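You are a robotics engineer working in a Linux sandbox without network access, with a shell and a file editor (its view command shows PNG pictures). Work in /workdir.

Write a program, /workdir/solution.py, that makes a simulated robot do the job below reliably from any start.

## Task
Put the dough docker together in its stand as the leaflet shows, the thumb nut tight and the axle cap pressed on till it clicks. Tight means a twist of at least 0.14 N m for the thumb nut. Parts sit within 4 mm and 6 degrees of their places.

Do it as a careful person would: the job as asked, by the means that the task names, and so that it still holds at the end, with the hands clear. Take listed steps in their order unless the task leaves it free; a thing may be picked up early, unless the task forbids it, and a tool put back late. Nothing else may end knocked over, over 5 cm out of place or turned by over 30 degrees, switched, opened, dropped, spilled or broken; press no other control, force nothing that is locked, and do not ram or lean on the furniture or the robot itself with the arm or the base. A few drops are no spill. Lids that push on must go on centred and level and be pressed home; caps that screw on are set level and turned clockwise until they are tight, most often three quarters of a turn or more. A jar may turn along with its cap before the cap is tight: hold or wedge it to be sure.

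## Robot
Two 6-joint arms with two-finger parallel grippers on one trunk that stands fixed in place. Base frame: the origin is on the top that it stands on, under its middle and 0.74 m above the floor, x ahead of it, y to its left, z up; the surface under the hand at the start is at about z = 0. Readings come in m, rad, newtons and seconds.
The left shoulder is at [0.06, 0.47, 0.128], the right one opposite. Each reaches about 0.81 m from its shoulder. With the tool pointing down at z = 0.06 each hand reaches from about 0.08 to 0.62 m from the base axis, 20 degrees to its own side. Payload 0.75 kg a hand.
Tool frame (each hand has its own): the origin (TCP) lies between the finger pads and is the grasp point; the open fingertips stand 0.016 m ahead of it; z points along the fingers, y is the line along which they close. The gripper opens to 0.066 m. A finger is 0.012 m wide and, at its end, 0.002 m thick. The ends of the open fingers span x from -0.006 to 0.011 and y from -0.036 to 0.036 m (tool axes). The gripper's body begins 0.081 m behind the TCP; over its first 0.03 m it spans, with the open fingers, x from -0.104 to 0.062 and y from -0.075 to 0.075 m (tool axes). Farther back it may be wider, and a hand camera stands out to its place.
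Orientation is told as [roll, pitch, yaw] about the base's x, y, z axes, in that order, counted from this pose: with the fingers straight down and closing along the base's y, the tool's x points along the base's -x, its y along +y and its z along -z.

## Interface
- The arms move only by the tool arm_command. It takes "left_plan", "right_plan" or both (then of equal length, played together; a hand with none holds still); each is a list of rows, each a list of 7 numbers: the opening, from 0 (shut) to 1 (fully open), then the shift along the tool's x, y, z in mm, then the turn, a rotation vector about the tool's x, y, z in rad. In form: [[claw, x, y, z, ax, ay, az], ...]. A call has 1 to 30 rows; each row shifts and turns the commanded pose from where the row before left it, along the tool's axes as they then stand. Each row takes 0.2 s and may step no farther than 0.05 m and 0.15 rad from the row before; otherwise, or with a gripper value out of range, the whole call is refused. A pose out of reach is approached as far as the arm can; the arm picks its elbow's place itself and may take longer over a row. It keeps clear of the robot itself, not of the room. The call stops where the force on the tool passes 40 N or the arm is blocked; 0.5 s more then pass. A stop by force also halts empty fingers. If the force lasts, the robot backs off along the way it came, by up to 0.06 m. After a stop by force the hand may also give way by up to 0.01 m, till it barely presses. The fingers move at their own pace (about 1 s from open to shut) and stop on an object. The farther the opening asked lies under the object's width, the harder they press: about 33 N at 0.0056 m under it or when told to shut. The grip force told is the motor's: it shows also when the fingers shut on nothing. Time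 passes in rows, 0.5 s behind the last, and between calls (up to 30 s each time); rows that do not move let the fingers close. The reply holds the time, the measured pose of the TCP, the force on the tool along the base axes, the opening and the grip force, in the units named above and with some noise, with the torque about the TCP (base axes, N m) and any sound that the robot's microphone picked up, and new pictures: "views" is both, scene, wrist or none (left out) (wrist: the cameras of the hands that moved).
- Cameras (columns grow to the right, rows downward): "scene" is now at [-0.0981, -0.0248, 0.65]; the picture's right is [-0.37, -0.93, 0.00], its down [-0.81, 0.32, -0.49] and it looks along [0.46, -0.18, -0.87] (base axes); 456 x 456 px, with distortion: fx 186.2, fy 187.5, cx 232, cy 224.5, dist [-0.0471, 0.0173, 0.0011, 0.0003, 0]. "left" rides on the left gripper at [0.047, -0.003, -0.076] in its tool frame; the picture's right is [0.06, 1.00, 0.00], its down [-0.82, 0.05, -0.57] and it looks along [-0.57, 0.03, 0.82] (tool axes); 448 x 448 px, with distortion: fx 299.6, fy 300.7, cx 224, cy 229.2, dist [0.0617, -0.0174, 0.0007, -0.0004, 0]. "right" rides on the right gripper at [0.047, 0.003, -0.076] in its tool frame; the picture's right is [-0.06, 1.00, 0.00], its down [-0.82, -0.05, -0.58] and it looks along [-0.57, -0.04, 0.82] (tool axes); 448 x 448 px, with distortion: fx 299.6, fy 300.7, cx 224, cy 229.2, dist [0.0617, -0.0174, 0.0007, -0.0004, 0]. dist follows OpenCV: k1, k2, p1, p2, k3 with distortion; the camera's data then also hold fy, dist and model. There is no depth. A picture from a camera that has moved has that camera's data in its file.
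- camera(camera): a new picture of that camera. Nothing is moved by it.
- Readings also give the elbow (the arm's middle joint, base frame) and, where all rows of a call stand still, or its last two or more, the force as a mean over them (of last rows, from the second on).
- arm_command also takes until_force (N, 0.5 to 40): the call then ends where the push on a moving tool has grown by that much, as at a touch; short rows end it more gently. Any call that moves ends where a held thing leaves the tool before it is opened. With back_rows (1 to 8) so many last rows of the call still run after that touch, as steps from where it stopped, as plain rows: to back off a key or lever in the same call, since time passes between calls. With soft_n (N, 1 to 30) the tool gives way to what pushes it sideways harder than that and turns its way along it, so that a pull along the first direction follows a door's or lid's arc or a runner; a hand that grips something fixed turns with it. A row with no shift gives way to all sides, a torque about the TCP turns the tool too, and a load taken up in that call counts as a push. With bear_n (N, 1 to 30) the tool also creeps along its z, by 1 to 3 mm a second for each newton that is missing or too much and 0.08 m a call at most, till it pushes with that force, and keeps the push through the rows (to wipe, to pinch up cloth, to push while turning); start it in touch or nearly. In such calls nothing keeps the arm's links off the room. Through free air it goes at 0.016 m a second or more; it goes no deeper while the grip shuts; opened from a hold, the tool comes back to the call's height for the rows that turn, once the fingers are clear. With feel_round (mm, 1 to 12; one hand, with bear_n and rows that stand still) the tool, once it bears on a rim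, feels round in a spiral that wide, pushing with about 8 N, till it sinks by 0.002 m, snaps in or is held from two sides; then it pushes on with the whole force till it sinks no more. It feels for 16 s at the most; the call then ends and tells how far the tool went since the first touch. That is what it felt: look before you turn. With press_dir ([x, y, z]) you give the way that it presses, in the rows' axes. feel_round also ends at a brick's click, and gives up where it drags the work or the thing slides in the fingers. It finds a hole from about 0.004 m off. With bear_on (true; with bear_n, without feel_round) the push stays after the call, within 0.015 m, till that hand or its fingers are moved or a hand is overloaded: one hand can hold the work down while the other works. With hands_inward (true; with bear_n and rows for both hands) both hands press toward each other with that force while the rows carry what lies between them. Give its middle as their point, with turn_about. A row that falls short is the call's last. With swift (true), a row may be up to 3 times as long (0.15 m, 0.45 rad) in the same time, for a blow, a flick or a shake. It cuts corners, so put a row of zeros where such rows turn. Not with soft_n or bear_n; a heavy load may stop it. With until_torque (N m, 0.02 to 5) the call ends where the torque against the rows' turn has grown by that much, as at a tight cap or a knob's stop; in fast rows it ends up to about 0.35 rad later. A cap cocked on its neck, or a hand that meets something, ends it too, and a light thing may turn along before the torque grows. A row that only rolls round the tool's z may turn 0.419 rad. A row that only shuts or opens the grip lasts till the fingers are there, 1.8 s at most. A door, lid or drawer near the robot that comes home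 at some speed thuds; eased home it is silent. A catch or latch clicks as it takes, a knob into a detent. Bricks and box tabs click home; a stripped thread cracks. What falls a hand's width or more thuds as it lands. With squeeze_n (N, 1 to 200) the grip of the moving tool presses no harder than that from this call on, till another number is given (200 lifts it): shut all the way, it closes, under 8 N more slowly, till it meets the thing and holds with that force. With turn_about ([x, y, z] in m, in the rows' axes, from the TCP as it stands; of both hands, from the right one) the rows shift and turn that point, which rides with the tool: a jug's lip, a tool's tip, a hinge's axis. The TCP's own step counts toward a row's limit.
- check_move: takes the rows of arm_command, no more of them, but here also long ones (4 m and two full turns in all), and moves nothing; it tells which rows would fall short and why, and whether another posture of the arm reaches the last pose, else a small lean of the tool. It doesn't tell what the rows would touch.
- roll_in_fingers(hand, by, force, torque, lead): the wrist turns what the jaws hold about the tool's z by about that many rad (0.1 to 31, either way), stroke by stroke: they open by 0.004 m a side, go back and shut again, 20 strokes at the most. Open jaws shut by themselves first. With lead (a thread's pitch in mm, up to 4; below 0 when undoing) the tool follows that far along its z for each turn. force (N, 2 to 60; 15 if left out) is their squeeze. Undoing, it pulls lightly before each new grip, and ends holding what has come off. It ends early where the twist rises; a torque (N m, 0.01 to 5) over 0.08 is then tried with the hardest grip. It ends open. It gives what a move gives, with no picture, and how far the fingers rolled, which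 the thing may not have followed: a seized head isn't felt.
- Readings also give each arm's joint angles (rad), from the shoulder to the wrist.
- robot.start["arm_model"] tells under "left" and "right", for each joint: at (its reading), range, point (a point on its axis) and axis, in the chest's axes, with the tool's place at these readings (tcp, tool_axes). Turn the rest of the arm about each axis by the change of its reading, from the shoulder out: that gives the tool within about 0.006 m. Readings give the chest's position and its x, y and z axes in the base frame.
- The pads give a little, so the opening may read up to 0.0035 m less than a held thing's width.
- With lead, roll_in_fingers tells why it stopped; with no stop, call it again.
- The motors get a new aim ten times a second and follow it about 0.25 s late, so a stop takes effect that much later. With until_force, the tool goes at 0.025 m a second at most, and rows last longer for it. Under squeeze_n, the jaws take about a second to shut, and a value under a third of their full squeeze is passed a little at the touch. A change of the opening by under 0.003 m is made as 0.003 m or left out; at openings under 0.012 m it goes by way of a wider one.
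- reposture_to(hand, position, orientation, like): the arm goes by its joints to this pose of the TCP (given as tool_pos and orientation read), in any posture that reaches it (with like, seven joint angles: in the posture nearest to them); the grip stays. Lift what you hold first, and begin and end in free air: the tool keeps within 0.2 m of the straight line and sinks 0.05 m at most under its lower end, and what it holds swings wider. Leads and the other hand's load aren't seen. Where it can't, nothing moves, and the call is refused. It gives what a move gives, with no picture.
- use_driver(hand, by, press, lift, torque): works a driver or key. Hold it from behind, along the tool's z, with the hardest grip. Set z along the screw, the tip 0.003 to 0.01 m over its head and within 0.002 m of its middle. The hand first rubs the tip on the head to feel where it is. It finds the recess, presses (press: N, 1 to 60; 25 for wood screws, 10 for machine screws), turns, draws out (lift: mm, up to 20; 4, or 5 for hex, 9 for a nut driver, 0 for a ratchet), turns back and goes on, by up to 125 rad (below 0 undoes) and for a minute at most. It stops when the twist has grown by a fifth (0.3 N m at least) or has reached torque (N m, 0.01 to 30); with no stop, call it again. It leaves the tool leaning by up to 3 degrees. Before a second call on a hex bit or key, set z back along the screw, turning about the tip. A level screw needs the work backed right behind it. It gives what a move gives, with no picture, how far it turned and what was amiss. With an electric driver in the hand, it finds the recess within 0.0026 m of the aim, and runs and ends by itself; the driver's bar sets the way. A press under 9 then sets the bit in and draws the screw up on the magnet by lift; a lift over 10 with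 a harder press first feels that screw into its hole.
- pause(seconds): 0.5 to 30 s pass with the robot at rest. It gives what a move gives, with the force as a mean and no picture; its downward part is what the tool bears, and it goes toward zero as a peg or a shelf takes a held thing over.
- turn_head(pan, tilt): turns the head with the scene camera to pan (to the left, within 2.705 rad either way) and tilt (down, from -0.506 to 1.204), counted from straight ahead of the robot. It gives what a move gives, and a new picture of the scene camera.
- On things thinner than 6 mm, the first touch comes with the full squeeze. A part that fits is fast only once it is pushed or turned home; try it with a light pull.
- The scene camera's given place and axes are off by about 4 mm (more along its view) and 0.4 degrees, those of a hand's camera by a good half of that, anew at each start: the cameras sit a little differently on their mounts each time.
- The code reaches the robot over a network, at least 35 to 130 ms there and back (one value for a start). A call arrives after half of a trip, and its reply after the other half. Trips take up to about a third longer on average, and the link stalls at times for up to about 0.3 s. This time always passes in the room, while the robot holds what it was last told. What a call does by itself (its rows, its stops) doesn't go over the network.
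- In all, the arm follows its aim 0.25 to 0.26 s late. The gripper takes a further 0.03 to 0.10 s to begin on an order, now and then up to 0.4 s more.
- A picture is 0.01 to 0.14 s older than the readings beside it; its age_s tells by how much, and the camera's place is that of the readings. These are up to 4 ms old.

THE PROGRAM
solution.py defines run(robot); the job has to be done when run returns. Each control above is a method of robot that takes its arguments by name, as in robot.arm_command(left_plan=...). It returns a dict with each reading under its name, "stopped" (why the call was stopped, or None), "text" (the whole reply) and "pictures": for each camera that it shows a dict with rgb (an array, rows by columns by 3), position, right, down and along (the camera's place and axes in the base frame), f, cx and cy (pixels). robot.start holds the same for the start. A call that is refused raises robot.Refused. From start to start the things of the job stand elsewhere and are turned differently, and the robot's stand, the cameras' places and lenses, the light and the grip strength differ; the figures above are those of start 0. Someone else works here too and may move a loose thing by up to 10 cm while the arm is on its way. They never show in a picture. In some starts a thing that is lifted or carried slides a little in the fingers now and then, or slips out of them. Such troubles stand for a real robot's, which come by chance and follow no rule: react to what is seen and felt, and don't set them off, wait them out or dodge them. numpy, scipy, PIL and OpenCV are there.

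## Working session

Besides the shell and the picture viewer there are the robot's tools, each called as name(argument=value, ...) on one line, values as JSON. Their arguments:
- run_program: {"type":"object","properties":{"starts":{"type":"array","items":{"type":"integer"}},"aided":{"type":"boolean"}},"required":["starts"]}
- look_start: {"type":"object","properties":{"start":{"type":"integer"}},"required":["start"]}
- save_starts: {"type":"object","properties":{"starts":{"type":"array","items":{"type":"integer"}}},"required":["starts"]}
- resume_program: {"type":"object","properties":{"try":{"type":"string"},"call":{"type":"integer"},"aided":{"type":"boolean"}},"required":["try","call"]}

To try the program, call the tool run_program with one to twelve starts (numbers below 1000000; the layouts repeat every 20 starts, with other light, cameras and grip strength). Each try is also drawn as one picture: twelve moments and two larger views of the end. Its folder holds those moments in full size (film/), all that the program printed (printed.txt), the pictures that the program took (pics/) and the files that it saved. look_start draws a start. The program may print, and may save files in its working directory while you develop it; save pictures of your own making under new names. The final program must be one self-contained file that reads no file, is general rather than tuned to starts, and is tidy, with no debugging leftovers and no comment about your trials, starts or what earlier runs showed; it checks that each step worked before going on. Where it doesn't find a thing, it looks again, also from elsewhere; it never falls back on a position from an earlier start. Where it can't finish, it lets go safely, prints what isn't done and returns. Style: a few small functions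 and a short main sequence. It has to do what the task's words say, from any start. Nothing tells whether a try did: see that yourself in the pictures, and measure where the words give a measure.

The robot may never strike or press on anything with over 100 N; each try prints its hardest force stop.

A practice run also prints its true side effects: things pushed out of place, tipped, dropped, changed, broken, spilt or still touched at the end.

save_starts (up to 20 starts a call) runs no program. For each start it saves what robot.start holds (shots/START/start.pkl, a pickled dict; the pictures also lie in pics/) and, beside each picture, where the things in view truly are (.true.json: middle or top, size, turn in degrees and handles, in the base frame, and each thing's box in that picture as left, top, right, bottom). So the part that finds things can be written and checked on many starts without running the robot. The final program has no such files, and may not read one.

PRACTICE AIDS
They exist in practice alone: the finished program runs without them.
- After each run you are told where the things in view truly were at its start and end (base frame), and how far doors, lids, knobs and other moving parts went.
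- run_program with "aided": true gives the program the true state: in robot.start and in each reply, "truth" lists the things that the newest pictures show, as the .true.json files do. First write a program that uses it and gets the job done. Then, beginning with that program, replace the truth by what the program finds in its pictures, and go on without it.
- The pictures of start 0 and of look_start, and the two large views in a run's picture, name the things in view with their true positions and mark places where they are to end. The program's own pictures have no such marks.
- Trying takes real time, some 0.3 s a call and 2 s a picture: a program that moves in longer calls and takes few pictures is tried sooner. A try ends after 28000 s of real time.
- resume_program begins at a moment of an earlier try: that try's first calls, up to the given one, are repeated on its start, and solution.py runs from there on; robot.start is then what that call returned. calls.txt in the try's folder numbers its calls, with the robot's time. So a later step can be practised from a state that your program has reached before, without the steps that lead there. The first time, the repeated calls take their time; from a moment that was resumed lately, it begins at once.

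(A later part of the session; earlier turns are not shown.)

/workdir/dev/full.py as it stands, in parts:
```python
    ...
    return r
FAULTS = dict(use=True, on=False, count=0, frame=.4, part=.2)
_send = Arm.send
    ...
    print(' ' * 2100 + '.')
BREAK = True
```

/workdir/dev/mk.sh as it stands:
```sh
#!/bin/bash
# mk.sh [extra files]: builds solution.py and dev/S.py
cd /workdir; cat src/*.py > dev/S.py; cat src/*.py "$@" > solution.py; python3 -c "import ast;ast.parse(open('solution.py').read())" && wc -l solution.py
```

```bash
cd /workdir && cat src/i_hands.py src/j_axle.py src/k_main.py
```

```text
# ---------------------------------------------------------------- taking parts and setting them down

HOLD = {'disc': (0.003, 0, 0.01), 'spacer': (0.003, 0, 0.01), 'wheel': (0.0002, 0, 0.0065), 'nut': (0.002, 0, 0.0125), 'cap': (0.003, 0, 0.013)}
RING_LEAN = 0.48  # the hand's camera then looks straight down through the hole
FOUR_PINS = 0.053  # the gap is less than this unless each finger bears on two pins of a wheel
GOOD_LEANS = (0.0, 0.25, RING_LEAN, 0.8)  # a part that is held so can be brought onto the axle


def leaning(yaw, lean=0.0):
    """Axes of a tool that points down and toward a heading, its camera uppermost."""
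    return turn(yaw * Z) @ turn((np.pi - lean) * Y) @ turn(np.pi * Z)


def fingertips(gap):
    return np.array([[x, side * (gap / 2 + 0.002), z] for x, z in ((-0.002, 0.0168), (0.009, 0.0174)) for side in (1, -1)])


def above_ground(bench, points):
    return np.min(points[:, 2] - BOARD_TOP * on_board(bench.board, points, 0.005))


def strain(q):
    """How awkward a posture is: near the joints' ends, stretched or with a straight wrist."""
    margins = np.r_[q - JOINT_LOW, JOINT_HIGH - q + [0, 0, 0.25, 0, 0, 0], q[2] - 0.4, abs(q[4]) - 0.2]
    return np.sum(np.clip(0.5 - margins, 0, None) ** 2) + 0.02 * q[3] ** 2


def best_way(bench, arm, options, gap, without=None):
    """Of some lists of poses, each with a cost, the one that the arm goes through best (or None) with its whole cost."""
    things, best = bench.obstacles(arm, without), (np.inf, None)
    for cost, poses in sorted(options, key=lambda option: option[0]):
        q = arm.joints(poses[0]) if cost < best[0] else None
        path = None if q is None else arm.chain(q, poses[1:], 0.03)
        if path is not None and np.all(([q] + path < JOINT_HIGH - 0.04) & ([q] + path > JOINT_LOW + 0.04)):
            room = min(clearance(arm, q, things, gap) for q in [q] + path)
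            cost += max(strain(q) for q in [q] + path) + 0.02 * norm(q - arm.q) + 30 * max(0.025 - room, 0) + 200 * max(0.008 - room, 0)
            best = (cost, poses) if room > 0.002 and cost < best[0] else best
    return best


def opening(kind):
    return 0.065 if kind == 'wheel' else 2 * RADIUS[kind] + 0.012


def on_peg(kind, pose):
    return pose.R[2, 2] > 0.99 and pose.p[2] - HEIGHT[kind] > BOARD_TOP + 0.005


def grasps(bench, kind, pose):
    """The ways to come down on a part and take it by its rim, each with a cost."""
    centre, hold = centre_of(kind, pose), np.array(HOLD[kind])
    axes = pose.R if kind == 'wheel' else swing(Z, pose.R[:, 2]) @ turn(heading(pose.R[:, 2]) * Z)
    yaws = np.arange(0, 2 * np.pi - 0.01, np.pi / (5 if kind == 'wheel' else 10))
    for yaw, lean in product(yaws, GOOD_LEANS + tuple(np.arange(0.95, 6.1, 0.15))):
        R = axes @ leaning(yaw, lean)
        cost = 0.8 * abs(lean - RING_LEAN * on_peg(kind, pose)) if lean in GOOD_LEANS else 2 + abs(wrap(lean))
        for aside in (0, 0.003, -0.003)[:3 if kind == 'cap' else 1]:
            if R[2, 2] < -0.6 and abs(R[2, 1]) < 0.3:
                tool = Pose(centre, R) @ Pose(aside * X - hold)
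                tool = tool + max(0.0015 - above_ground(bench, tool @ fingertips(opening(kind))), 0) * Z
                if (tool.inverse() @ centre)[2] < 0.0155:
                    yield cost + 2 * abs(R[2, 1]) + 170 * abs(aside), [tool + 0.05 * Z, tool]


def best_grasp(bench, kind, pose):
    """The cost, the arm and the way of the best grasp of a part."""
    options = list(grasps(bench, kind, pose))
    if kind == 'cap':  # it is about as tall as wide, so that at need it can be taken askew
        options += [(cost + 6, poses) for cost, poses in grasps(bench, kind, Pose(centre_of(kind, pose) + HEIGHT[kind] / 2 * Z))]
    ways = [(arm, *best_way(bench, arm, options, opening(kind), pose)) for arm in bench.arms]
    return min(((cost + 5 * norm(pose.p - arm.shoulder), arm, way) for arm, cost, way in ways), key=lambda option: option[0])


def measure_load(arm, views):
    """Finds how the part lies in the fingers."""
    kind, held = arm.load
    views, shape = [view.in_hand() for view in views], {'cap': solid(kind), 'nut': close_nut}.get(kind) or close_ring(kind)
    near = fit(views, shape, held, [0.001, 0.001, 0.0005, 0.015, 0.015, 0], (4, 2, 1.5, 1))
    far = refit(views, shape, held, [0.002, 0.002, 0.0015, 0.08, 0.08, 0], (8, 4, 2, 1.5, 1), 20)
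    arm.load = kind, (far if far[1] > near[1] + 0.15 else near)[0]
    print('  load', desc(held.inverse() @ arm.load[1]), 'share %.2f %.2f' % (near[1], far[1]))  # dbg


def choose(bench, kind):
    """The pose of a part to take, with the arm and the way. Parts that are off their pegs come first."""
    poses = [pose for other, pose in bench.loose if other == kind]
    for pose in sorted(poses, key=lambda pose: on_peg(kind, pose) + norm(pose.p - bench.by_reach(pose.p)[0].shoulder)):
        _, arm, way = best_grasp(bench, kind, pose)
        if way:
            return pose, arm, way
    bench.forget(pose)
    bench.snags = []
    raise Failed(f'there is no room to take the {kind}')


def pick(bench, kind):
    """Takes a part that lies about. Gives the arm that holds it."""
    (pose, arm, way), gap = choose(bench, kind), opening(kind)
    arm.grip(gap)
    bench.travel(arm, way[0])
    view = arm.look()
    bench.forget(pose)
    seen, share, _ = fit([view], solid(kind), pose, [0.001, 0.001, 0.0005, 0, 0, 0])
    print(' pick', kind, arm.name, 'lean %.2f' % np.arccos(-way[1].R[:, 2] @ pose.R[:, 2] * .9999), 'seen %.2f colour %.2f' % (share, coloured([view], kind, seen)), ((seen.p - pose.p) * 1000).round(1))  # dbg
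    if share + 0.3 * coloured([view], kind, seen) < 0.55 or norm(seen.p - pose.p) > 0.003:
        raise Failed(f'the {kind} is not where it was')
    goal = way[1] + (seen.p - pose.p) * [1, 1, 0]
    hold = goal.inverse() @ centre_of(kind, seen)
    arm.ease(goal + 0.012 * Z, hold, -0.008 * Z)
    arm.creep(goal, hold, arm.way)
    if arm.pose().p[2] > goal.p[2] + 0.0015:
        arm.creep(goal, hold, arm.way)
    print('  off', ((arm.pose() @ hold - goal @ hold) * 1000).round(1))  # dbg
    if arm.pose().p[2] < goal.p[2] + 0.004:
        arm.grip(0)
    least = FOUR_PINS if kind == 'wheel' and bench.round < 2 else 1.6 * RADIUS[kind]
    most = gap - (0.005 if kind == 'cap' else 0.009)
    print('  gap', arm.gap)  # dbg
    if not least < arm.gap < most:
        bench.snags += list(arm.pose() @ fingertips(arm.gap)) * (arm.gap > most)
        raise Failed(f'the fingers have missed the {kind}')
    held = arm.pose().inverse() @ seen
    arm.load = kind, held + -centre_of(kind, held)[1] * Y
    arm.move(arm.pose() + 0.012 * Z, 0.004)
    arm.move(arm.pose() + 0.04 * Z)
    return arm


def free_spots(bench, things):
    """A few places on the board with room round them."""
    def room(spot):
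        return np.min(norm((things[:, :3] - spot)[:, :2]) - things[:, 3] + np.maximum(things[:, 2] - 0.06, 0) / 2)

    found = []
    for spot in sorted(bench.board @ (grid(1, 0.2, 0.08 * X, 0.24 * Y) + 0.04 * X), key=room, reverse=True):
        if not found or room(spot) > 0.04 and min(norm(spot - other) for other in found) > 0.07:
            found.append(spot)
    return found[:5]


def settings(bench, arm, spot):
    """The ways to set the held part down on a spot, on an end or on its side, each with a cost."""
    kind, held = arm.load
    body = held @ np.vstack([rim(PIN_REACH if kind == 'wheel' else RADIUS[kind], z, 24)[:, :3] for z in (0, -HEIGHT[kind])])
    leans = np.arange(-0.9, 0.7, 0.02)
    tilts = np.arccos(np.clip([leaning(0, lean)[2] @ held.R[:, 2] for lean in leans], -1, 1))
    for rest, yaw in product((0, np.pi / 2, np.pi), np.arange(12) * np.pi / 6):
        miss = np.abs(tilts - rest)
        tool = Pose(spot, leaning(yaw, leans[np.argmin(miss)])) @ Pose(-centre_of(kind, held))
        tool = tool + (0.0008 - above_ground(bench, tool @ np.vstack([body, fingertips(arm.gap)]))) * Z
        if miss.min() < 0.8:
            yield 3 * miss.min() + 10 * max(miss.min() - 0.3, 0) + np.sin(rest), [tool + 0.04 * Z, tool]


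def put_down(bench, arm):
    """Sets the held part on the board so that it can be taken again as well as may be."""
    (kind, held), least, way = arm.load, np.inf, None
    options = [best_way(bench, arm, [option], arm.gap + 0.012)
               for spot in free_spots(bench, bench.obstacles(arm)) for option in settings(bench, arm, spot)]
    for cost, poses in sorted(options, key=lambda option: option[0])[:40]:
        cost += min(best_grasp(bench, kind, poses[1] @ held)[0], 20) if poses else 0
        least, way = (cost, poses) if cost < least else (least, way)
    if not way:
        raise Failed(f'there is no room to set the {kind} down')
    print(' put down', kind, desc(way[1] @ held))  # dbg
    bench.travel(arm, way[0])
    arm.ease(way[1] + 0.008 * Z, held.p, -0.008 * Z)
    arm.creep(way[1], held.p, arm.way)
    arm.release()
    arm.move(arm.pose() + 0.04 * Z, 0.01)
    bench.last_seen = way[1].p


def fetch(bench, kind):
    """Finds and takes a part, turning it upright on the board first if need be. Gives the arm that holds it."""
    for _ in range(5):
        bench.find_parts()
        arm = pick(bench, kind)
        axis = arm.load[1].R[:, 2]
        if -0.1 < np.arctan2(axis[0], -axis[2]) < 0.9 and abs(axis[1]) < 0.15:
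            measure_load(arm, [arm.look()])
            return arm
        put_down(bench, arm)
    raise Failed(f'the {kind} cannot be turned upright')


# ---------------------------------------------------------------- putting parts on the axle

PITCH, THREAD_LENGTH, CAP_DEPTH = 0.00125, 0.008, 0.010
TIGHT, FIRM = 0.3, 0.24  # twists as read, with about 0.06 N m of the wrist's friction in them
FINGERTIPS = np.array([0.0034, 0, 0.017])


def place_of(kinds):
    """The height on the axle at which the top of the last of some parts belongs."""
    return TIP + HEIGHT['cap'] - CAP_DEPTH if kinds[-1] == 'cap' else stack_top(kinds)


def note_tip(bench, tip):
    """Notes how the frame leans in its stand."""
    seat = bench.stand @ SEAT
    bench.frame = Pose(tip, swing(Z, unit(tip - seat.p)) @ seat.R) @ Pose(-TIP * Z)


def sight_axle(bench, arm, station, hider, new=None):
    """Finds the axle in two pictures, taken from both sides of a pose on the frame past a point of the tool.

    A new part may be on it. Gives the pictures.
    """
    tops = [(bench.stack[-1], place_of(bench.stack))] if bench.stack else []
    if new:
        tops += [(new, place_of(bench.stack + [new]) + more) for more in (0, THREAD_LENGTH / 2, THREAD_LENGTH)[:3 if new == 'nut' else 1]]
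    for attempt in range(3):
        tool = bench.frame @ station + 0.003 * attempt * Z
        sight, across = tool.R @ (hider - arm.mount.p), tool.R @ [1, (0, 0.2, -0.2)[attempt], 0]
        shadow, aside = sight * [1, 1, 0] * 0.025 / -sight[2], (0.042 + 0.007 * attempt) * unit(across * [1, 1, 0])
        if norm(arm.pose().p - tool.p) > 0.06 or norm(turn_of(arm.pose().R.T @ tool.R)) > 0.3 or attempt:
            bench.travel(arm, tool + (0.018 * Z - aside - shadow))
        views = []
        for side in (-1, 1):
            arm.move(tool + (side * aside - shadow), 0.015)
            views.append(arm.look())
        tip, clear = tip_in(views, bench.stand @ SEAT, tops)
        if 'cap' in (new, *bench.stack):
            capped = tip_in(views, bench.stand @ SEAT, [('cap', place_of(ORDER))], False)
            tip, clear = capped if coloured(views, 'cap', Pose(capped[0] + 0.007 * Z)) > 0.5 else (tip, clear)
        print('  tip', ((tip - bench.stand @ SEAT @ (TIP * Z)) * 1000).round(1), round(clear, 2))  # dbg
        if clear > (0.36 if norm(bench.frame @ (TIP * Z) - tip) < 0.002 else 0.47):
            note_tip(bench, tip)
            return views
        if attempt == 1:
            bench.go(arm, arm.rest())
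            watch_stand(bench, bench.other(arm))
            bench.frame = bench.stand @ SEAT
    raise Failed('the axle is not to be seen')


def thread(bench, arm, depth):
    """Brings the hole of the held part onto the axle and slides it down by some depth."""
    def at(height):
        return Pose((TIP + HEIGHT[kind] + height) * Z, spin) @ arm.load[1].inverse()

    kind, options = arm.load[0], []
    for yaw in np.arange(10) * np.pi / 5:
        spin = turn(yaw * Z)
        options.append((0, [bench.frame @ at(0.02), bench.frame @ at(-depth)]))
    _, way = best_way(bench, arm, options, arm.gap, bench.frame)
    if not way:
        raise Failed('there is no room to reach the axle')
    spin = (bench.frame.inverse() @ way[0] @ arm.load[1]).R
    for _ in range(5):
        measure_load(arm, sight_axle(bench, arm, at(0.012), arm.load[1].p))
        mouth = arm.load[1] @ (-HEIGHT[kind] * Z)
        arm.ease(bench.frame @ at(0.002), mouth, -0.008 * Z)
        before = bench.frame.inverse() @ arm.pose() @ mouth - TIP * Z  # dbg
        arm.creep(bench.frame @ at(-0.009), mouth, arm.way)
        inside = TIP - (bench.frame.inverse() @ arm.pose() @ mouth)[2]
        print('  before', (before * 1000).round(1), 'inside %.1f' % (inside * 1000))  # dbg
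        if inside > 0.0045:
            arm.load = None
            if depth > 0.01:
                arm.move(arm.pose() + (inside - depth) * bench.frame.R[:, 2], 0.006)
            return mouth
        arm.move(arm.pose() + 0.014 * Z, 0.005)
    raise Failed(f'the {kind} does not go onto the axle')


def rise(bench, arm):
    """Opens the fingers and takes them up past the axle's tip."""
    arm.release()
    arm.move(arm.pose() + max(TIP + 0.04 - (bench.frame.inverse() @ arm.pose()).p[2], 0.02) * bench.frame.R[:, 2], 0.012)


def over_axle(bench, arm, height, lean, gap):
    """The best pose for a tool at some height over the axle's tip."""
    tip = bench.frame @ (TIP * Z)
    _, way = best_way(bench, arm, [(0, [Pose(tip + height * Z, leaning(yaw, lean))]) for yaw in np.arange(20) * np.pi / 10], gap)
    if not way:
        raise Failed('there is no room over the axle')
    return way[0]


def height_off(bench, arm, kind):
    """How far a new part on the axle is above its place, or None if it is not to be seen there."""
    arm.grip(0.05)
    views = sight_axle(bench, arm, bench.frame.inverse() @ over_axle(bench, arm, 0.045, RING_LEAN, 0.05), 0.01 * Z, kind)
    top = place_of(bench.stack + [kind])
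    fits = [fit(views, on_top(kind), bench.frame @ Pose((top + more) * Z), [0.001, 0.001, 0.002, 0, 0, 0], (3, 2, 1.5))
            for more in (0, 0.004, 0.008)[:3 if kind in ('nut', 'cap') else 1]]
    pose, share, _ = max(fits, key=lambda result: result[1])
    off = bench.frame.inverse() @ pose.p - top * Z
    under = coloured(views, bench.stack[-1], bench.frame @ Pose(stack_top(bench.stack) * Z)) if bench.stack else 0
    print('  on axle', kind, (off * 1000).round(1), 'share %.2f colour %.2f under %.2f' % (share, coloured(views, kind, pose), under))  # dbg
    if kind == 'wheel':
        return 0 if coloured(views, kind, pose) > 0.5 > under else None
    return off[2] if share + 0.5 * coloured(views, kind, pose) > 0.7 else None


def nut_grip(bench, arm, height):
    """The tool's pose on the nut, with the fingers closing along the line on which the frame can rock."""
    grip = bench.frame @ Pose((place_of(ORDER[:-1]) + height + 0.0075) * Z)
    return min((grip @ Pose(R=leaning(yaw)) for yaw in (np.pi / 2, -np.pi / 2)), key=lambda goal: abs(arm.inverse(goal)[5] + 1.2))


def grip_nut(arm, goal):
    for _ in range(3):
        if norm(arm.pose().p - goal.p) > 0.0018:
            arm.move(goal, 0.004)
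    if arm.pose().p[2] < goal.p[2] + 0.004:
        arm.grip(0)
    if abs(arm.gap - 2 * RADIUS['nut'] + 0.0015) > 0.003:
        raise Failed('the fingers have missed the nut')
    arm.slacken()


def take_nut(bench, arm, height):
    """Takes the nut where it is on the axle and sets the frame upright by it."""
    goal = nut_grip(bench, arm, height)
    arm.grip(FULL_GAP)
    bench.travel(arm, goal + 0.045 * Z)
    arm.move(goal + 0.006 * Z, 0.006)
    grip_nut(arm, goal)
    seat = bench.stand @ SEAT
    note_tip(bench, seat @ (seat.inverse() @ bench.frame @ (TIP * Z) * [0, 1, 1]))
    for _ in range(2):
        arm.move(nut_grip(bench, arm, height), 0.003)
    arm.slacken()


def tighten(arm):
    """Turns the held nut on in small steps till it is tight, or firm when the fingers begin to slip. Tells if it is."""
    def twist():
        return -arm.pose().R[:, 2] @ arm.send([np.zeros(6)])[arm.name + '_ft_torque']

    most = 0
    for _ in range(30):
        arm.send([[0, 0, 0, 0, 0, 0.02]])
        now = twist()
        now = np.mean([twist() for _ in range(3)]) if now > 0.18 else now
        most = max(most, now)
        print('   step q6 %.3f T %.3f' % (arm.q[5], now), arm.gap)  # dbg
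        if most > TIGHT or most > max(FIRM, now + 0.04):
            break
    return most > FIRM


def screw_nut(bench, arm, height):
    """Turns the nut down in half turns, then tight."""
    take_nut(bench, arm, height)
    snug = height < 0.001
    for _ in range(24):
        start = arm.q[5]
        if snug and tighten(arm):
            return
        step = [0, 0, 0.05 * PITCH * 1000 / (2 * np.pi), 0, 0, 0.05]
        snug = bool(arm.send([step] * int(min(2.9 - arm.q[5], np.pi) / 0.05), until_torque=0.1)['stopped'])
        height = max(height - (arm.q[5] - start) * PITCH / (2 * np.pi), 0)
        print('  stroke %.2f..%.2f' % (start, arm.q[5]), desc((bench.stand @ SEAT).inverse() @ arm.pose())[:20], 'height %.1f' % (height * 1000), arm.gap)  # dbg
        if arm.gap < 0.024:
            raise Failed('the nut has slipped from the fingers')
        goal = nut_grip(bench, arm, height)
        arm.grip(0.056)
        arm.follow(arm.arc(arm.q, np.r_[arm.q[:5], arm.inverse(goal)[5] - arm.error[5]], 2))
        grip_nut(arm, goal)
    raise Failed('the nut does not get tight')


def press_home(bench, arm, point, forces):
    """Presses down the axle with a point of the tool, harder each time, till there is a click."""
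    for force in forces:
        if not bench.cap_clicked():
            arm.press(point, -force * bench.frame.R[:, 2])


def press_cap(bench, arm, height):
    """Presses the cap, which stands on the axle, with the tips of the shut fingers."""
    arm.grip(0)
    top = over_axle(bench, arm, HEIGHT['cap'] - CAP_DEPTH + height + 0.03, 0.0, 0.0) + -0.03 * Z
    goal = top @ Pose(-FINGERTIPS)
    bench.travel(arm, goal + 0.03 * Z)
    arm.ease(goal + 0.005 * Z, FINGERTIPS, -0.008 * Z)
    arm.creep(goal + -0.001 * Z, FINGERTIPS, arm.way)
    press_home(bench, arm, FINGERTIPS, (6, 13, 20))
    arm.move(arm.pose() + 0.025 * Z, 0.01)


def put_on(bench, kind):
    """Fetches a part and lets it down the axle. Gives the arm that did so."""
    arm, room = fetch(bench, kind), TIP - stack_top(bench.stack)
    depth = {'nut': room - THREAD_LENGTH, 'cap': CAP_DEPTH}.get(kind) or min(0.066 + HEIGHT[kind], room - 0.005)
    bench.clicks = sum(arm.clicks for arm in bench.arms)
    mouth = thread(bench, arm, depth)
    if kind == 'cap':
        press_home(bench, arm, mouth, (5, 8, 11))
    rise(bench, arm)
    return arm


def add_part(bench, kind):
    """Puts the next part on the axle. After a mishap it first looks whether the part is there already."""
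    arm = bench.by_reach(bench.frame.p)[0]
    off = height_off(bench, arm, kind) if bench.round else None
    if off is None:
        arm = put_on(bench, kind)
        off = height_off(bench, arm, kind)
    if off is not None and kind == 'nut':
        screw_nut(bench, arm, off)
        rise(bench, arm)
        off = height_off(bench, arm, kind)
    if off is not None and kind == 'cap' and not bench.cap_clicked():
        press_cap(bench, arm, off)
        off = height_off(bench, arm, kind)
    if off is None or abs(off) > 0.003:
        raise Failed(f'the {kind} is not in its place')
    bench.stack.append(kind)


def set_upright(bench):
    """Straightens the frame if it leans in its stand."""
    arm, seat = bench.by_reach(bench.frame.p)[0], bench.stand @ SEAT
    for attempt in range(4):
        if attempt or bench.round:
            arm.grip(0.05)
            sight_axle(bench, arm, bench.frame.inverse() @ over_axle(bench, arm, 0.045, RING_LEAN, 0.05), 0.01 * Z)
        if norm(bench.frame @ (TIP * Z) - seat @ (TIP * Z)) < 0.003:
            return
        take_nut(bench, arm, 0)
        rise(bench, arm)
    raise Failed('the frame leans in its stand')


# ---------------------------------------------------------------- the job

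def free_hand(bench, arm):
    """Sets down what a hand holds and lifts it clear."""
    if arm.load and arm.load[0] == 'frame':
        bench.park(bench.other(arm))
        arm.move(arm.pose() + 0.04 * Z, 0.01)
        arm.move(bench.lifted_from + 0.1 * Z)
        arm.move(bench.lifted_from + 0.002 * Z, 0.01)
        bench.frame = None
    elif arm.load and arm.gap > 0.01:
        arm.move(arm.pose() + 0.02 * Z, 0.01)
        return put_down(bench, arm)
    elif bench.on_axle(arm.pose().p):
        return rise(bench, arm)
    if arm.claw == 0 or arm.pose().p[2] < 0.1:
        bench.last_seen = arm.pose().p
        arm.release()
        arm.move(arm.pose() + 0.04 * Z, 0.01)


def let_go(bench):
    for arm in bench.arms:
        try:
            free_hand(bench, arm)
        except Exception as mishap:
            print(f'Trouble in freeing the {arm.name} hand: {mishap}')


def persist(bench, step, *arguments):
    """Tries a step till it has worked."""
    for bench.round in range(7):
        try:
            return step(bench, *arguments)
        except Exception as mishap:
            print(f'Trouble: {mishap}')
            if not isinstance(mishap, Failed): print('CRASH', traceback.format_exc()[-700:])  # dbg
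            let_go(bench)
    raise Failed


def run(robot):
    bench = Bench(robot)
    steps = [('surveying the board', Bench.survey), ('finding the parts', Bench.find_parts), ('seating the frame', seat_frame)]
    steps += [(f'putting on part {i + 1} ({kind})', add_part, kind) for i, kind in enumerate(ORDER)]
    steps += [('setting the frame upright', set_upright)]
    try:
        while steps:
            persist(bench, *steps[0][1:])
            steps.pop(0)
    except Failed:
        print('Not done: ' + ', '.join(step[0] for step in steps))
    for arm in bench.arms:
        try:
            persist(bench, Bench.park, arm)
        except Failed:
            print(f'Not done: taking the {arm.name} arm away')
```

```bash
cd /workdir && cp -r src src_ctx7 && sed -i 's/^BREAK = True/BREAK = False/; s/frame=.4, part=.2/frame=.7, part=.15/' dev/full.py && dev/mk.sh dev/log.py dev/full.py
```

```text
1871 solution.py
```

run_program(starts=[86,90,83,88,89,94,82,91,84,87], aided=true)

```text
start 86: the program ran to its end; ended at 719 s after 359 calls; force stops 1, the hardest at 46 N; side effects: dk frame is still touched; picture: runs/027_start86/film.png
truly, at the start (base frame, m): docker frame middle [0.319, -0.054, 0.024], turned -90.0 degrees; end disc middle [0.26, -0.25, 0.025], turned -90.0 degrees; pin wheel middle [0.145, 0.212, 0.026], turned -90.0 degrees; spacer middle [0.135, -0.255, 0.025], turned -90.0 degrees; pin wheel middle [0.145, 0.122, 0.026], turned -90.0 degrees; spacer middle [0.135, -0.318, 0.025], turned -90.0 degrees; pin wheel middle [0.235, 0.212, 0.026], turned -90.0 degrees; spacer middle [0.195, -0.255, 0.025], turned -90.0 degrees; pin wheel middle [0.235, 0.122, 0.026], turned -90.0 degrees; spacer middle [0.195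, -0.318, 0.025], turned -90.0 degrees; pin wheel middle [0.315, 0.167, 0.026], turned -90.0 degrees; end disc middle [0.26, -0.322, 0.025], turned -90.0 degrees; thumb nut middle [0.335, -0.184, 0.019], turned -32.0 degrees; axle cap middle [0.445, -0.267, 0.01], turned -164.0 degrees; docker stand middle [0.17, -0.08, 0.064], turned -90.0 degrees
truly, at the end (base frame, m): docker frame middle [0.144, -0.073, 0.039], turned -80.0 degrees; end disc middle [0.26, -0.25, 0.025], turned -90.0 degrees; pin wheel middle [0.162, 0.02, 0.051], turned -90.0 degrees; spacer middle [0.135, -0.255, 0.025], turned -90.0 degrees; pin wheel middle [0.145, 0.122, 0.026], turned -90.0 degrees; spacer middle [0.136, 0.016, 0.044], turned 78.0 degrees; pin wheel middle [0.116, 0.013, 0.04], turned -94.0 degrees; spacer middle [0.195, -0.255, 0.025], turned -90.0 degrees; pin wheel middle [0.235, 0.122, 0.026], turned -90.0 degrees; spacer middle [0.195, -0.318, 0.025], turned -90.0 degrees; pin wheel middle [0.315, 0.167, 0.026], turned -90.0 degrees; end disc middle [0.173, 0.022, 0.053], turned -83.0 degrees; thumb nut middle [0.335, -0.184, 0.019], turned -32.0 degrees; axle cap middle [0.445, -0.267, 0.01], turned -164.0 degrees; docker stand middle [0.17, -0.08, 0.064], turned -90.0 degrees; docker drying board middle [0.255, -0.05, 0.014], turned -90.0 degrees
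 -0.2] [172.3 -80.7  24. ] [ 0.   0.  -0.3] share 0.76 2
  tip [-5.8  2.6 -2. ] 0.23
Trouble: the axle is not to be seen
  tip [-12.7  -4.5  -1.1] 0.27
  tip [-19.8   6.   -0.9] 0.27
stand [172.3 -80.7  24. ] [ 0.   0.  -0.3] [172.3 -80.7  23.9] [ 0.   0.  -0.2] share 0.76 2
  tip [-6.9  1.7 -2.9] 0.26
Trouble: the axle is not to be seen
NOT DONE (<function add_part at 0x7f010e7894e0>, 'wheel')
                                                                                                                                                                                                                                                                                                                                                                                                                                                                                                                                                                                                                                                                                                                                                                                                                                                                                                                                                                                                                                                                                                                                                                                                                                                                                                                                                                                                                                                                                                                                                                                                                                                                                                                                                                                                                                                                                                                                                                                                                                                                                  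                                                                                                  .

start 90: the program ran to its end; ended at 1577 s after 811 calls; force stops 0; side effects: none; picture: runs/027_start90/film.png
truly, at the start (base frame, m): docker frame middle [0.319, -0.054, 0.024], turned -90.0 degrees; end disc middle [0.26, -0.25, 0.025], turned -90.0 degrees; pin wheel middle [0.145, 0.212, 0.026], turned -90.0 degrees; spacer middle [0.135, -0.255, 0.025], turned -90.0 degrees; pin wheel middle [0.145, 0.122, 0.026], turned -90.0 degrees; spacer middle [0.135, -0.318, 0.025], turned -90.0 degrees; pin wheel middle [0.235, 0.212, 0.026], turned -90.0 degrees; spacer middle [0.195, -0.255, 0.025], turned -90.0 degrees; pin wheel middle [0.235, 0.122, 0.026], turned -90.0 degrees; spacer middle [0.195, -0.318, 0.025], turned -90.0 degrees; pin wheel middle [0.315, 0.167, 0.026], turned -90.0 degrees; end disc middle [0.26, -0.322, 0.025], turned -90.0 degrees; thumb nut middle [0.338, -0.266, 0.019], turned -46.0 degrees; axle cap middle [0.44, -0.217, 0.01], turned -21.0 degrees; docker stand middle [0.17, -0.08, 0.064], turned -90.0 degrees; docker drying board middle [0.255, -0.05, 0.014], turned -90.0 degrees
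truly, at the end (base frame, m): docker frame middle [0.169, -0.093, 0.11], turned -90.0 degrees; end disc middle [0.17, -0.004, 0.16], turned 162.0 degrees; pin wheel middle [0.17, -0.004, 0.062], turned -77.0 degrees; pin wheel middle [0.17, -0.004, 0.105], turned -74.0 degrees; pin wheel middle [0.17, -0.004, 0.084], turned -124.0 degrees; pin wheel middle [0.17, -0.004, 0.127], turned -73.0 degrees; pin wheel middle [0.17, -0.004, 0.149], turned -110.0 degrees; thumb nut middle [0.17, -0.004, 0.174], turned -11.0 degrees; axle cap middle [0.17, -0.004, 0.195], turned 110.0 degrees; docker stand middle [0.17, -0.08, 0.064], turned -90.0 degrees; docker drying board middle [0.255, -0.05, 0.014], turned -90.0 degrees
   0.1] [-0.   0.2 -0. ] share 0.96 1.00
  tip [-2.6  0.5  0.8] 0.76
  load [0.2 0.  0.1] [ 0.   0.2 -0. ] share 0.70 0.78
  before [1.6 0.1 1.5] inside 4.7
  [801] heard: snap
   press [ 0. -0. -5.] [-0.1, -1.2, 13.6] [ -1.  -3. -10. -41.   6.   7.]
  tip [0.  1.8 0. ] 0.82
  on axle cap [0.  0.1 0.4] share 0.79 colour 1.00 under 0.47
mark ring13 810 t=1572
mark set_upright 810 t=1572
ALL DONE
                                                                                                                                                                                                                                                                                                                                                                                                                                                                                                                                                                                                                                                                                                                                                                                                                                                                                                                                                                                                                                                                                                                                                                                                                                                                                                                        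                                                                                                                                                                                                                                                                                                                                                                                                                                                                                                                                                                                                                                                                                                                                                                                                                                                            .

start 83: the program ran to its end; ended at 1672 s after 839 calls; force stops 0; side effects: none; picture: runs/027_start83/film.png
truly, at the start (base frame, m): docker frame middle [0.369, -0.104, 0.024], turned -90.0 degrees; end disc middle [0.31, -0.3, 0.025], turned -90.0 degrees; pin wheel middle [0.195, 0.162, 0.026], turned -90.0 degrees; spacer middle [0.185, -0.305, 0.025], turned -90.0 degrees; pin wheel middle [0.195, 0.072, 0.026], turned -90.0 degrees; spacer middle [0.185, -0.368, 0.025], turned -90.0 degrees; pin wheel middle [0.285, 0.162, 0.026], turned -90.0 degrees; spacer middle [0.245, -0.305, 0.025], turned -90.0 degrees; pin wheel middle [0.285, 0.072, 0.026], turned -90.0 degrees; spacer middle [0.245, -0.368, 0.025], turned -90.0 degrees; pin wheel middle [0.365, 0.117, 0.026], turned -90.0 degrees; end disc middle [0.31, -0.372, 0.025], turned -90.0 degrees; thumb nut middle [0.365, -0.288, 0.019], turned -83.0 degrees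; axle cap middle [0.516, -0.367, 0.009], turned 98.0 degrees; docker stand middle [0.22, -0.13, 0.064], turned -90.0 degrees; docker drying board middle [0.305, -0.1, 0.014], turned -90.0 degrees
truly, at the end (base frame, m): docker frame middle [0.22, -0.145, 0.11], turned -91.0 degrees; end disc middle [0.221, -0.056, 0.16], turned -177.0 degrees; pin wheel middle [0.221, -0.056, 0.062], turned -70.0 degrees; pin wheel middle [0.221, -0.056, 0.105], turned -42.0 degrees; pin wheel middle [0.221, -0.056, 0.084], turned -117.0 degrees; pin wheel middle [0.221, -0.056, 0.127], turned -37.0 degrees; pin wheel middle [0.221, -0.056, 0.149], turned -72.0 degrees; thumb nut middle [0.221, -0.056, 0.174], turned -49.0 degrees; axle cap middle [0.221, -0.056, 0.195], turned -143.0 degrees; docker stand middle [0.22, -0.13, 0.064], turned -90.0 degrees; docker drying board middle [0.305, -0.1, 0.014], turned -90.0 degrees
 ] share 0.72 0.72
  before [-0.9 -0.7  0.9] inside 7.2
  [795] heard: snap
   press [ 0.  0. -5.] [2.2, -2.3, 10.9] [  0. -13.  -3.  17. -10.   4.]
  tip [-3.6 -1.3  0. ] 0.86
  on axle cap [-0.4 -0.1  0.5] share 0.82 colour 1.00 under 0.43
mark ring13 803 t=1593
Trouble: the fingers have missed the nut
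  tip [-3.2 -1.3  0. ] 0.7
  tip [ 1.8 -0.9  0. ] 0.74
mark set_upright 837 t=1664
ALL DONE
                                                                                                                                                                                                                                                                                                                                                                                                                                                                                                                                                                                                                                                                                                                                                                                                                                                                                                                                                                                                                                                                                                                                                                                                                                                                                                                                                                                                                                                                                                                                                                                                                                                                                                                                                                                                                                                                                                                                                                                                                                                                                                                                                                                    .

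start 88: the program ran to its end; ended at 1459 s after 754 calls; force stops 0; side effects: none; picture: runs/027_start88/film.png
truly, at the start (base frame, m): docker frame middle [0.319, -0.054, 0.024], turned -90.0 degrees; end disc middle [0.26, -0.25, 0.025], turned -90.0 degrees; pin wheel middle [0.145, 0.212, 0.026], turned -90.0 degrees; spacer middle [0.135, -0.255, 0.025], turned -90.0 degrees; pin wheel middle [0.145, 0.122, 0.026], turned -90.0 degrees; spacer middle [0.135, -0.318, 0.025], turned -90.0 degrees; pin wheel middle [0.235, 0.212, 0.026], turned -90.0 degrees; spacer middle [0.195, -0.255, 0.025], turned -90.0 degrees; pin wheel middle [0.235, 0.122, 0.026], turned -90.0 degrees; spacer middle [0.195, -0.318, 0.025], turned -90.0 degrees; pin wheel middle [0.315, 0.167, 0.026], turned -90.0 degrees; end disc middle [0.26, -0.322, 0.025], turned -90.0 degrees; thumb nut middle [0.322, -0.231, 0.019], turned -34.0 degrees; axle cap middle [0.365, -0.414, 0.009], turned 178.0 degrees; docker stand middle [0.17, -0.08, 0.064], turned -90.0 degrees; docker drying board middle [0.255, -0.05, 0.014], turned -90.0 degrees
truly, at the end (base frame, m): docker frame middle [0.17, -0.095, 0.11], turned -91.0 degrees; end disc middle [0.172, -0.006, 0.16], turned -162.0 degrees; pin wheel middle [0.171, -0.006, 0.062], turned -73.0 degrees; pin wheel middle [0.172, -0.006, 0.105], turned -70.0 degrees; pin wheel middle [0.171, -0.006, 0.084], turned -107.0 degrees; pin wheel middle [0.171, -0.006, 0.127], turned -73.0 degrees; pin wheel middle [0.172, -0.006, 0.149], turned 177.0 degrees; thumb nut middle [0.172, -0.006, 0.174], turned 35.0 degrees; axle cap middle [0.172, -0.006, 0.195], turned 109.0 degrees; docker stand middle [0.17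, -0.08, 0.064], turned -90.0 degrees; docker drying board middle [0.255, -0.05, 0.014], turned -90.0 degrees
1 -0.1  0.4] [ 1.4  1.9 -0. ] share 0.68 1.00
  tip [1.3 0.8 0.6] 0.87
  load [ 0.1 -0.   0. ] [ 0. -0. -0.] share 1.00 0.98
  before [-0.2  0.6  1.7] inside 7.2
  [744] heard: snap
   press [-0. -0. -5.] [1.0, 9.1, 10.6] [-0. -8. -7. 34. -8. -7.]
  tip [0.9 0.4 0. ] 0.74
  on axle cap [ 0.2 -0.   0.1] share 0.69 colour 1.00 under 0.62
mark ring13 753 t=1454
mark set_upright 753 t=1454
ALL DONE
                                                                                                                                                                                                                                                                                                                                                                                                                                                                                                                                                                                                                                                                                                                                                                                                                                                                                                                                                                                                                                                                                                                                                                                                                                                                                                                                                                                                                                                                                                                                                                                                                                                                                                                                                                                                                                                                                                                                                                    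                                                                                                                                                                                                                .

start 89: the program ran to its end; ended at 1598 s after 805 calls; force stops 0; side effects: none; picture: runs/027_start89/film.png
truly, at the start (base frame, m): docker frame middle [0.319, -0.054, 0.024], turned -90.0 degrees; end disc middle [0.26, -0.25, 0.025], turned -90.0 degrees; pin wheel middle [0.145, 0.212, 0.026], turned -90.0 degrees; spacer middle [0.135, -0.255, 0.025], turned -90.0 degrees; pin wheel middle [0.145, 0.122, 0.026], turned -90.0 degrees; spacer middle [0.135, -0.318, 0.025], turned -90.0 degrees; pin wheel middle [0.235, 0.212, 0.026], turned -90.0 degrees; spacer middle [0.195, -0.255, 0.025], turned -90.0 degrees; pin wheel middle [0.235, 0.122, 0.026], turned -90.0 degrees; spacer middle [0.195, -0.318, 0.025], turned -90.0 degrees; pin wheel middle [0.315, 0.167, 0.026], turned -90.0 degrees; end disc middle [0.26, -0.322, 0.025], turned -90.0 degrees; thumb nut middle [0.394, -0.265, 0.019], turned -68.0 degrees; axle cap middle [0.349, -0.395, 0.009], turned 161.0 degrees; docker stand middle [0.17, -0.08, 0.064], turned -90.0 degrees
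truly, at the end (base frame, m): docker frame middle [0.171, -0.095, 0.11], turned -91.0 degrees; end disc middle [0.172, -0.005, 0.16], turned -163.0 degrees; pin wheel middle [0.171, -0.005, 0.062], turned -71.0 degrees; pin wheel middle [0.172, -0.005, 0.105], turned -79.0 degrees; pin wheel middle [0.171, -0.005, 0.084], turned -108.0 degrees; pin wheel middle [0.172, -0.005, 0.127], turned -73.0 degrees; pin wheel middle [0.172, -0.005, 0.149], turned -178.0 degrees; thumb nut middle [0.173, -0.006, 0.174], turned -35.0 degrees; axle cap middle [0.173, -0.006, 0.195], turned 153.0 degrees; docker stand middle [0.17, -0.08, 0.064], turned -90.0 degrees; docker drying board middle [0.255, -0.05, 0.014], turned -90.0 degrees
-0.8] [ 0.1 -3.2  0. ] share 0.45 1.00
  tip [1.3 1.1 0.2] 0.78
  load [ 0.   0.1 -0.2] [-0.  -0.3 -0. ] share 0.73 0.77
  before [-0.4  0.5  2. ] inside 7.2
  [796] heard: snap
   press [-0. -0. -5.] [-1.8, 1.5, 10.7] [ 2. -9. -8. 39.  0. -4.]
  tip [ 2.3 -0.4  0. ] 0.77
  on axle cap [ 0.1 -0.2 -0.2] share 0.76 colour 1.00 under 0.56
mark ring13 804 t=1594
mark set_upright 804 t=1594
ALL DONE
                                                                                                                                                                                                                                                                                                                                                                                                                                                                                                                                                                                                                                                                                                                                                                                                                                                                                                                                                                                                                                                                                                                                                                                                                                                                                                               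                                                                                                                                                                                                                                                                                                                                                                                                                                                                                                                                                                                                                                                                                                                                                                                                                                                                     .

start 94: the program ran to its end; ended at 1428 s after 733 calls; force stops 0; side effects: none; picture: runs/027_start94/film.png
truly, at the start (base frame, m): docker frame middle [0.369, -0.104, 0.024], turned -90.0 degrees; end disc middle [0.31, -0.3, 0.025], turned -90.0 degrees; pin wheel middle [0.195, 0.162, 0.026], turned -90.0 degrees; spacer middle [0.185, -0.305, 0.025], turned -90.0 degrees; pin wheel middle [0.195, 0.072, 0.026], turned -90.0 degrees; spacer middle [0.185, -0.368, 0.025], turned -90.0 degrees; pin wheel middle [0.285, 0.162, 0.026], turned -90.0 degrees; spacer middle [0.245, -0.305, 0.025], turned -90.0 degrees; pin wheel middle [0.285, 0.072, 0.026], turned -90.0 degrees; spacer middle [0.245, -0.368, 0.025], turned -90.0 degrees; pin wheel middle [0.365, 0.117, 0.026], turned -90.0 degrees; end disc middle [0.31, -0.372, 0.025], turned -90.0 degrees; thumb nut middle [0.394, -0.234, 0.019], turned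 41.0 degrees; axle cap middle [0.325, -0.429, 0.009], turned 3.0 degrees; docker stand middle [0.22, -0.13, 0.064], turned -90.0 degrees; docker drying board middle [0.305, -0.1, 0.014], turned -90.0 degrees
truly, at the end (base frame, m): docker frame middle [0.218, -0.144, 0.11], turned -90.0 degrees; end disc middle [0.217, -0.055, 0.16], turned -172.0 degrees; pin wheel middle [0.219, -0.055, 0.062], turned -37.0 degrees; pin wheel middle [0.218, -0.055, 0.105], turned -36.0 degrees; pin wheel middle [0.218, -0.055, 0.084], turned -107.0 degrees; pin wheel middle [0.217, -0.056, 0.127], turned -36.0 degrees; pin wheel middle [0.217, -0.056, 0.149], turned -179.0 degrees; thumb nut middle [0.217, -0.055, 0.174], turned 72.0 degrees; axle cap middle [0.217, -0.055, 0.195], turned -154.0 degrees; docker stand middle [0.22, -0.13, 0.064], turned -90.0 degrees; docker drying board middle [0.305, -0.1, 0.014], turned -90.0 degrees
 [ 0.1  0.3 -0. ] share 1.00 1.00
  tip [0.4 0.3 1.8] 0.86
  load [ 0.2 -0.1  0.2] [-0.   0.2 -0. ] share 0.96 0.96
  before [ 0.3 -0.3  1.8] inside 8.7
  [722] heard: snap
   press [-0. -0. -5.] [1.6, 7.7, 13.4] [  3. -10.  -8. -28.   2.   2.]
  tip [-2.2 -0.   0. ] 0.76
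  on axle cap [ 0.1 -0.3  1.5] share 0.62 colour 1.00 under 0.56
mark ring13 731 t=1418
mark set_upright 731 t=1418
ALL DONE
                                                                                                                                                                                                                                                                                                                                                                                                                                                                                                                                                                                                                                                                                                                                                                                                                                                                                                                                                                                                                                                                                                                                                                                                                                                                                                                                                                                                                                                                                                                                                                                                                                                                                                                                                                                                                                                                                                                                                                                                                                                                                                                                                                                    .

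start 82: the program ran to its end; ended at 1582 s after 819 calls; force stops 0; side effects: none; picture: runs/027_start82/film.png
truly, at the start (base frame, m): docker frame middle [0.319, -0.054, 0.024], turned -90.0 degrees; end disc middle [0.26, -0.25, 0.025], turned -90.0 degrees; pin wheel middle [0.145, 0.212, 0.026], turned -90.0 degrees; spacer middle [0.135, -0.255, 0.025], turned -90.0 degrees; pin wheel middle [0.145, 0.122, 0.026], turned -90.0 degrees; spacer middle [0.135, -0.318, 0.025], turned -90.0 degrees; pin wheel middle [0.235, 0.212, 0.026], turned -90.0 degrees; spacer middle [0.195, -0.255, 0.025], turned -90.0 degrees; pin wheel middle [0.235, 0.122, 0.026], turned -90.0 degrees; spacer middle [0.195, -0.318, 0.025], turned -90.0 degrees; pin wheel middle [0.315, 0.167, 0.026], turned -90.0 degrees; end disc middle [0.26, -0.322, 0.025], turned -90.0 degrees; thumb nut middle [0.323, -0.2, 0.019], turned 69.0 degrees; axle cap middle [0.401, -0.296, 0.021], turned -129.0 degrees
truly, at the end (base frame, m): docker frame middle [0.173, -0.094, 0.11], turned -91.0 degrees; end disc middle [0.178, -0.005, 0.16], turned -51.0 degrees; pin wheel middle [0.173, -0.005, 0.062], turned -71.0 degrees; pin wheel middle [0.174, -0.006, 0.105], turned -72.0 degrees; pin wheel middle [0.173, -0.006, 0.084], turned -109.0 degrees; pin wheel middle [0.176, -0.006, 0.127], turned -73.0 degrees; pin wheel middle [0.177, -0.006, 0.149], turned -180.0 degrees; thumb nut middle [0.374, -0.194, 0.019], turned 53.0 degrees; axle cap middle [0.401, -0.296, 0.021], turned -129.0 degrees; docker stand middle [0.17, -0.08, 0.064], turned -90.0 degrees; docker drying board middle [0.255, -0.05, 0.014], turned -90.0 degrees

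 locate nut [ 379. -191.   26.] [ 382.9 -189.    27.3] [0. 0. 0.] share 0.58 colour 1.00 3
 pick nut right lean 0.01 seen 0.70 colour 1.00 [ 1.  -0.3 -0.3]
  off [0.5 0.1 0.3]
  gap 0.029
  load [-0.1  0.1  0.1] [-0. -0.  0.] share 0.97 0.99
Trouble: the right arm cannot reach that far
 put down nut [ 382.6 -190.5   26.8] [-0.1  0.   0.1]
NOT DONE (<function add_part at 0x7f04524a94e0>, 'nut')
                                                                                                                                                                                                                                                                                                                                                                                                                                                                                                                                                                                                                                                                                                                                                                                                                                                                                                                                                                                                                                                                                                                                                                                                                                                                                                                                                                                                                                                                                                                                                                                                                                                                                                                                                                                                                                                                                                                                                                                                                                                                                   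                                                                                                 .

start 91: the program ran to its end; ended at 973 s after 338 calls; force stops 0; side effects: none; picture: runs/027_start91/film.png
truly, at the start (base frame, m): docker frame middle [0.319, -0.054, 0.024], turned -90.0 degrees; end disc middle [0.26, -0.25, 0.025], turned -90.0 degrees; pin wheel middle [0.145, 0.212, 0.026], turned -90.0 degrees; spacer middle [0.135, -0.255, 0.025], turned -90.0 degrees; pin wheel middle [0.145, 0.122, 0.026], turned -90.0 degrees; spacer middle [0.135, -0.318, 0.025], turned -90.0 degrees; pin wheel middle [0.235, 0.212, 0.026], turned -90.0 degrees; spacer middle [0.195, -0.255, 0.025], turned -90.0 degrees; pin wheel middle [0.235, 0.122, 0.026], turned -90.0 degrees; spacer middle [0.195, -0.318, 0.025], turned -90.0 degrees; pin wheel middle [0.315, 0.167, 0.026], turned -90.0 degrees; end disc middle [0.26, -0.322, 0.025], turned -90.0 degrees; thumb nut middle [0.34, -0.193, 0.019], turned -107.0 degrees; axle cap middle [0.38, -0.358, 0.021], turned 158.0 degrees; docker stand middle [0.17, -0.08, 0.064], turned -90.0 degrees; dough docker leaflet middle [0.538, -0.084, 0.133], turned -91.0 degrees
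truly, at the end (base frame, m): docker frame middle [0.221, -0.083, 0.03], turned -81.0 degrees; end disc middle [0.26, -0.25, 0.025], turned -90.0 degrees; pin wheel middle [0.145, 0.212, 0.026], turned -90.0 degrees; spacer middle [0.135, -0.255, 0.025], turned -90.0 degrees; pin wheel middle [0.145, 0.122, 0.026], turned -90.0 degrees; spacer middle [0.135, -0.318, 0.025], turned -90.0 degrees; pin wheel middle [0.235, 0.212, 0.026], turned -90.0 degrees; spacer middle [0.195, -0.255, 0.025], turned -90.0 degrees; pin wheel middle [0.235, 0.122, 0.026], turned -90.0 degrees; spacer middle [0.195, -0.318, 0.025], turned -90.0 degrees; pin wheel middle [0.315, 0.167, 0.026], turned -90.0 degrees; end disc middle [0.26, -0.322, 0.025], turned -90.0 degrees; thumb nut middle [0.34, -0.193, 0.019], turned -107.0 degrees; axle cap middle [0.38, -0.358, 0.021], turned 158.0 degrees; docker stand middle [0.17, -0.08, 0.064], turned -90.0 degrees; docker drying board middle [0.255, -0.05, 0.014], turned -90.0 degrees
] share 0.22
 frame [ -5.    2.2 -17.2] [ 3.2 -1.7 -0.7] share 0.27
 find frame [122.9   6.6  33.3] [-5.8 96.4  7.3] None
 find frame None None
 find frame [ 159.5 -252.4   24. ] [-123.    -8.8 -123. ] None
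 find frame [121.6  -6.9  24. ] [-7.2 89.8  7.1] [ 162.2 -258.4   26.5] [-125.    -6.7 -117.2]
Trouble: there is no room to take the frame
NOT DONE (<function seat_frame at 0x7f0c281e80e0>,)
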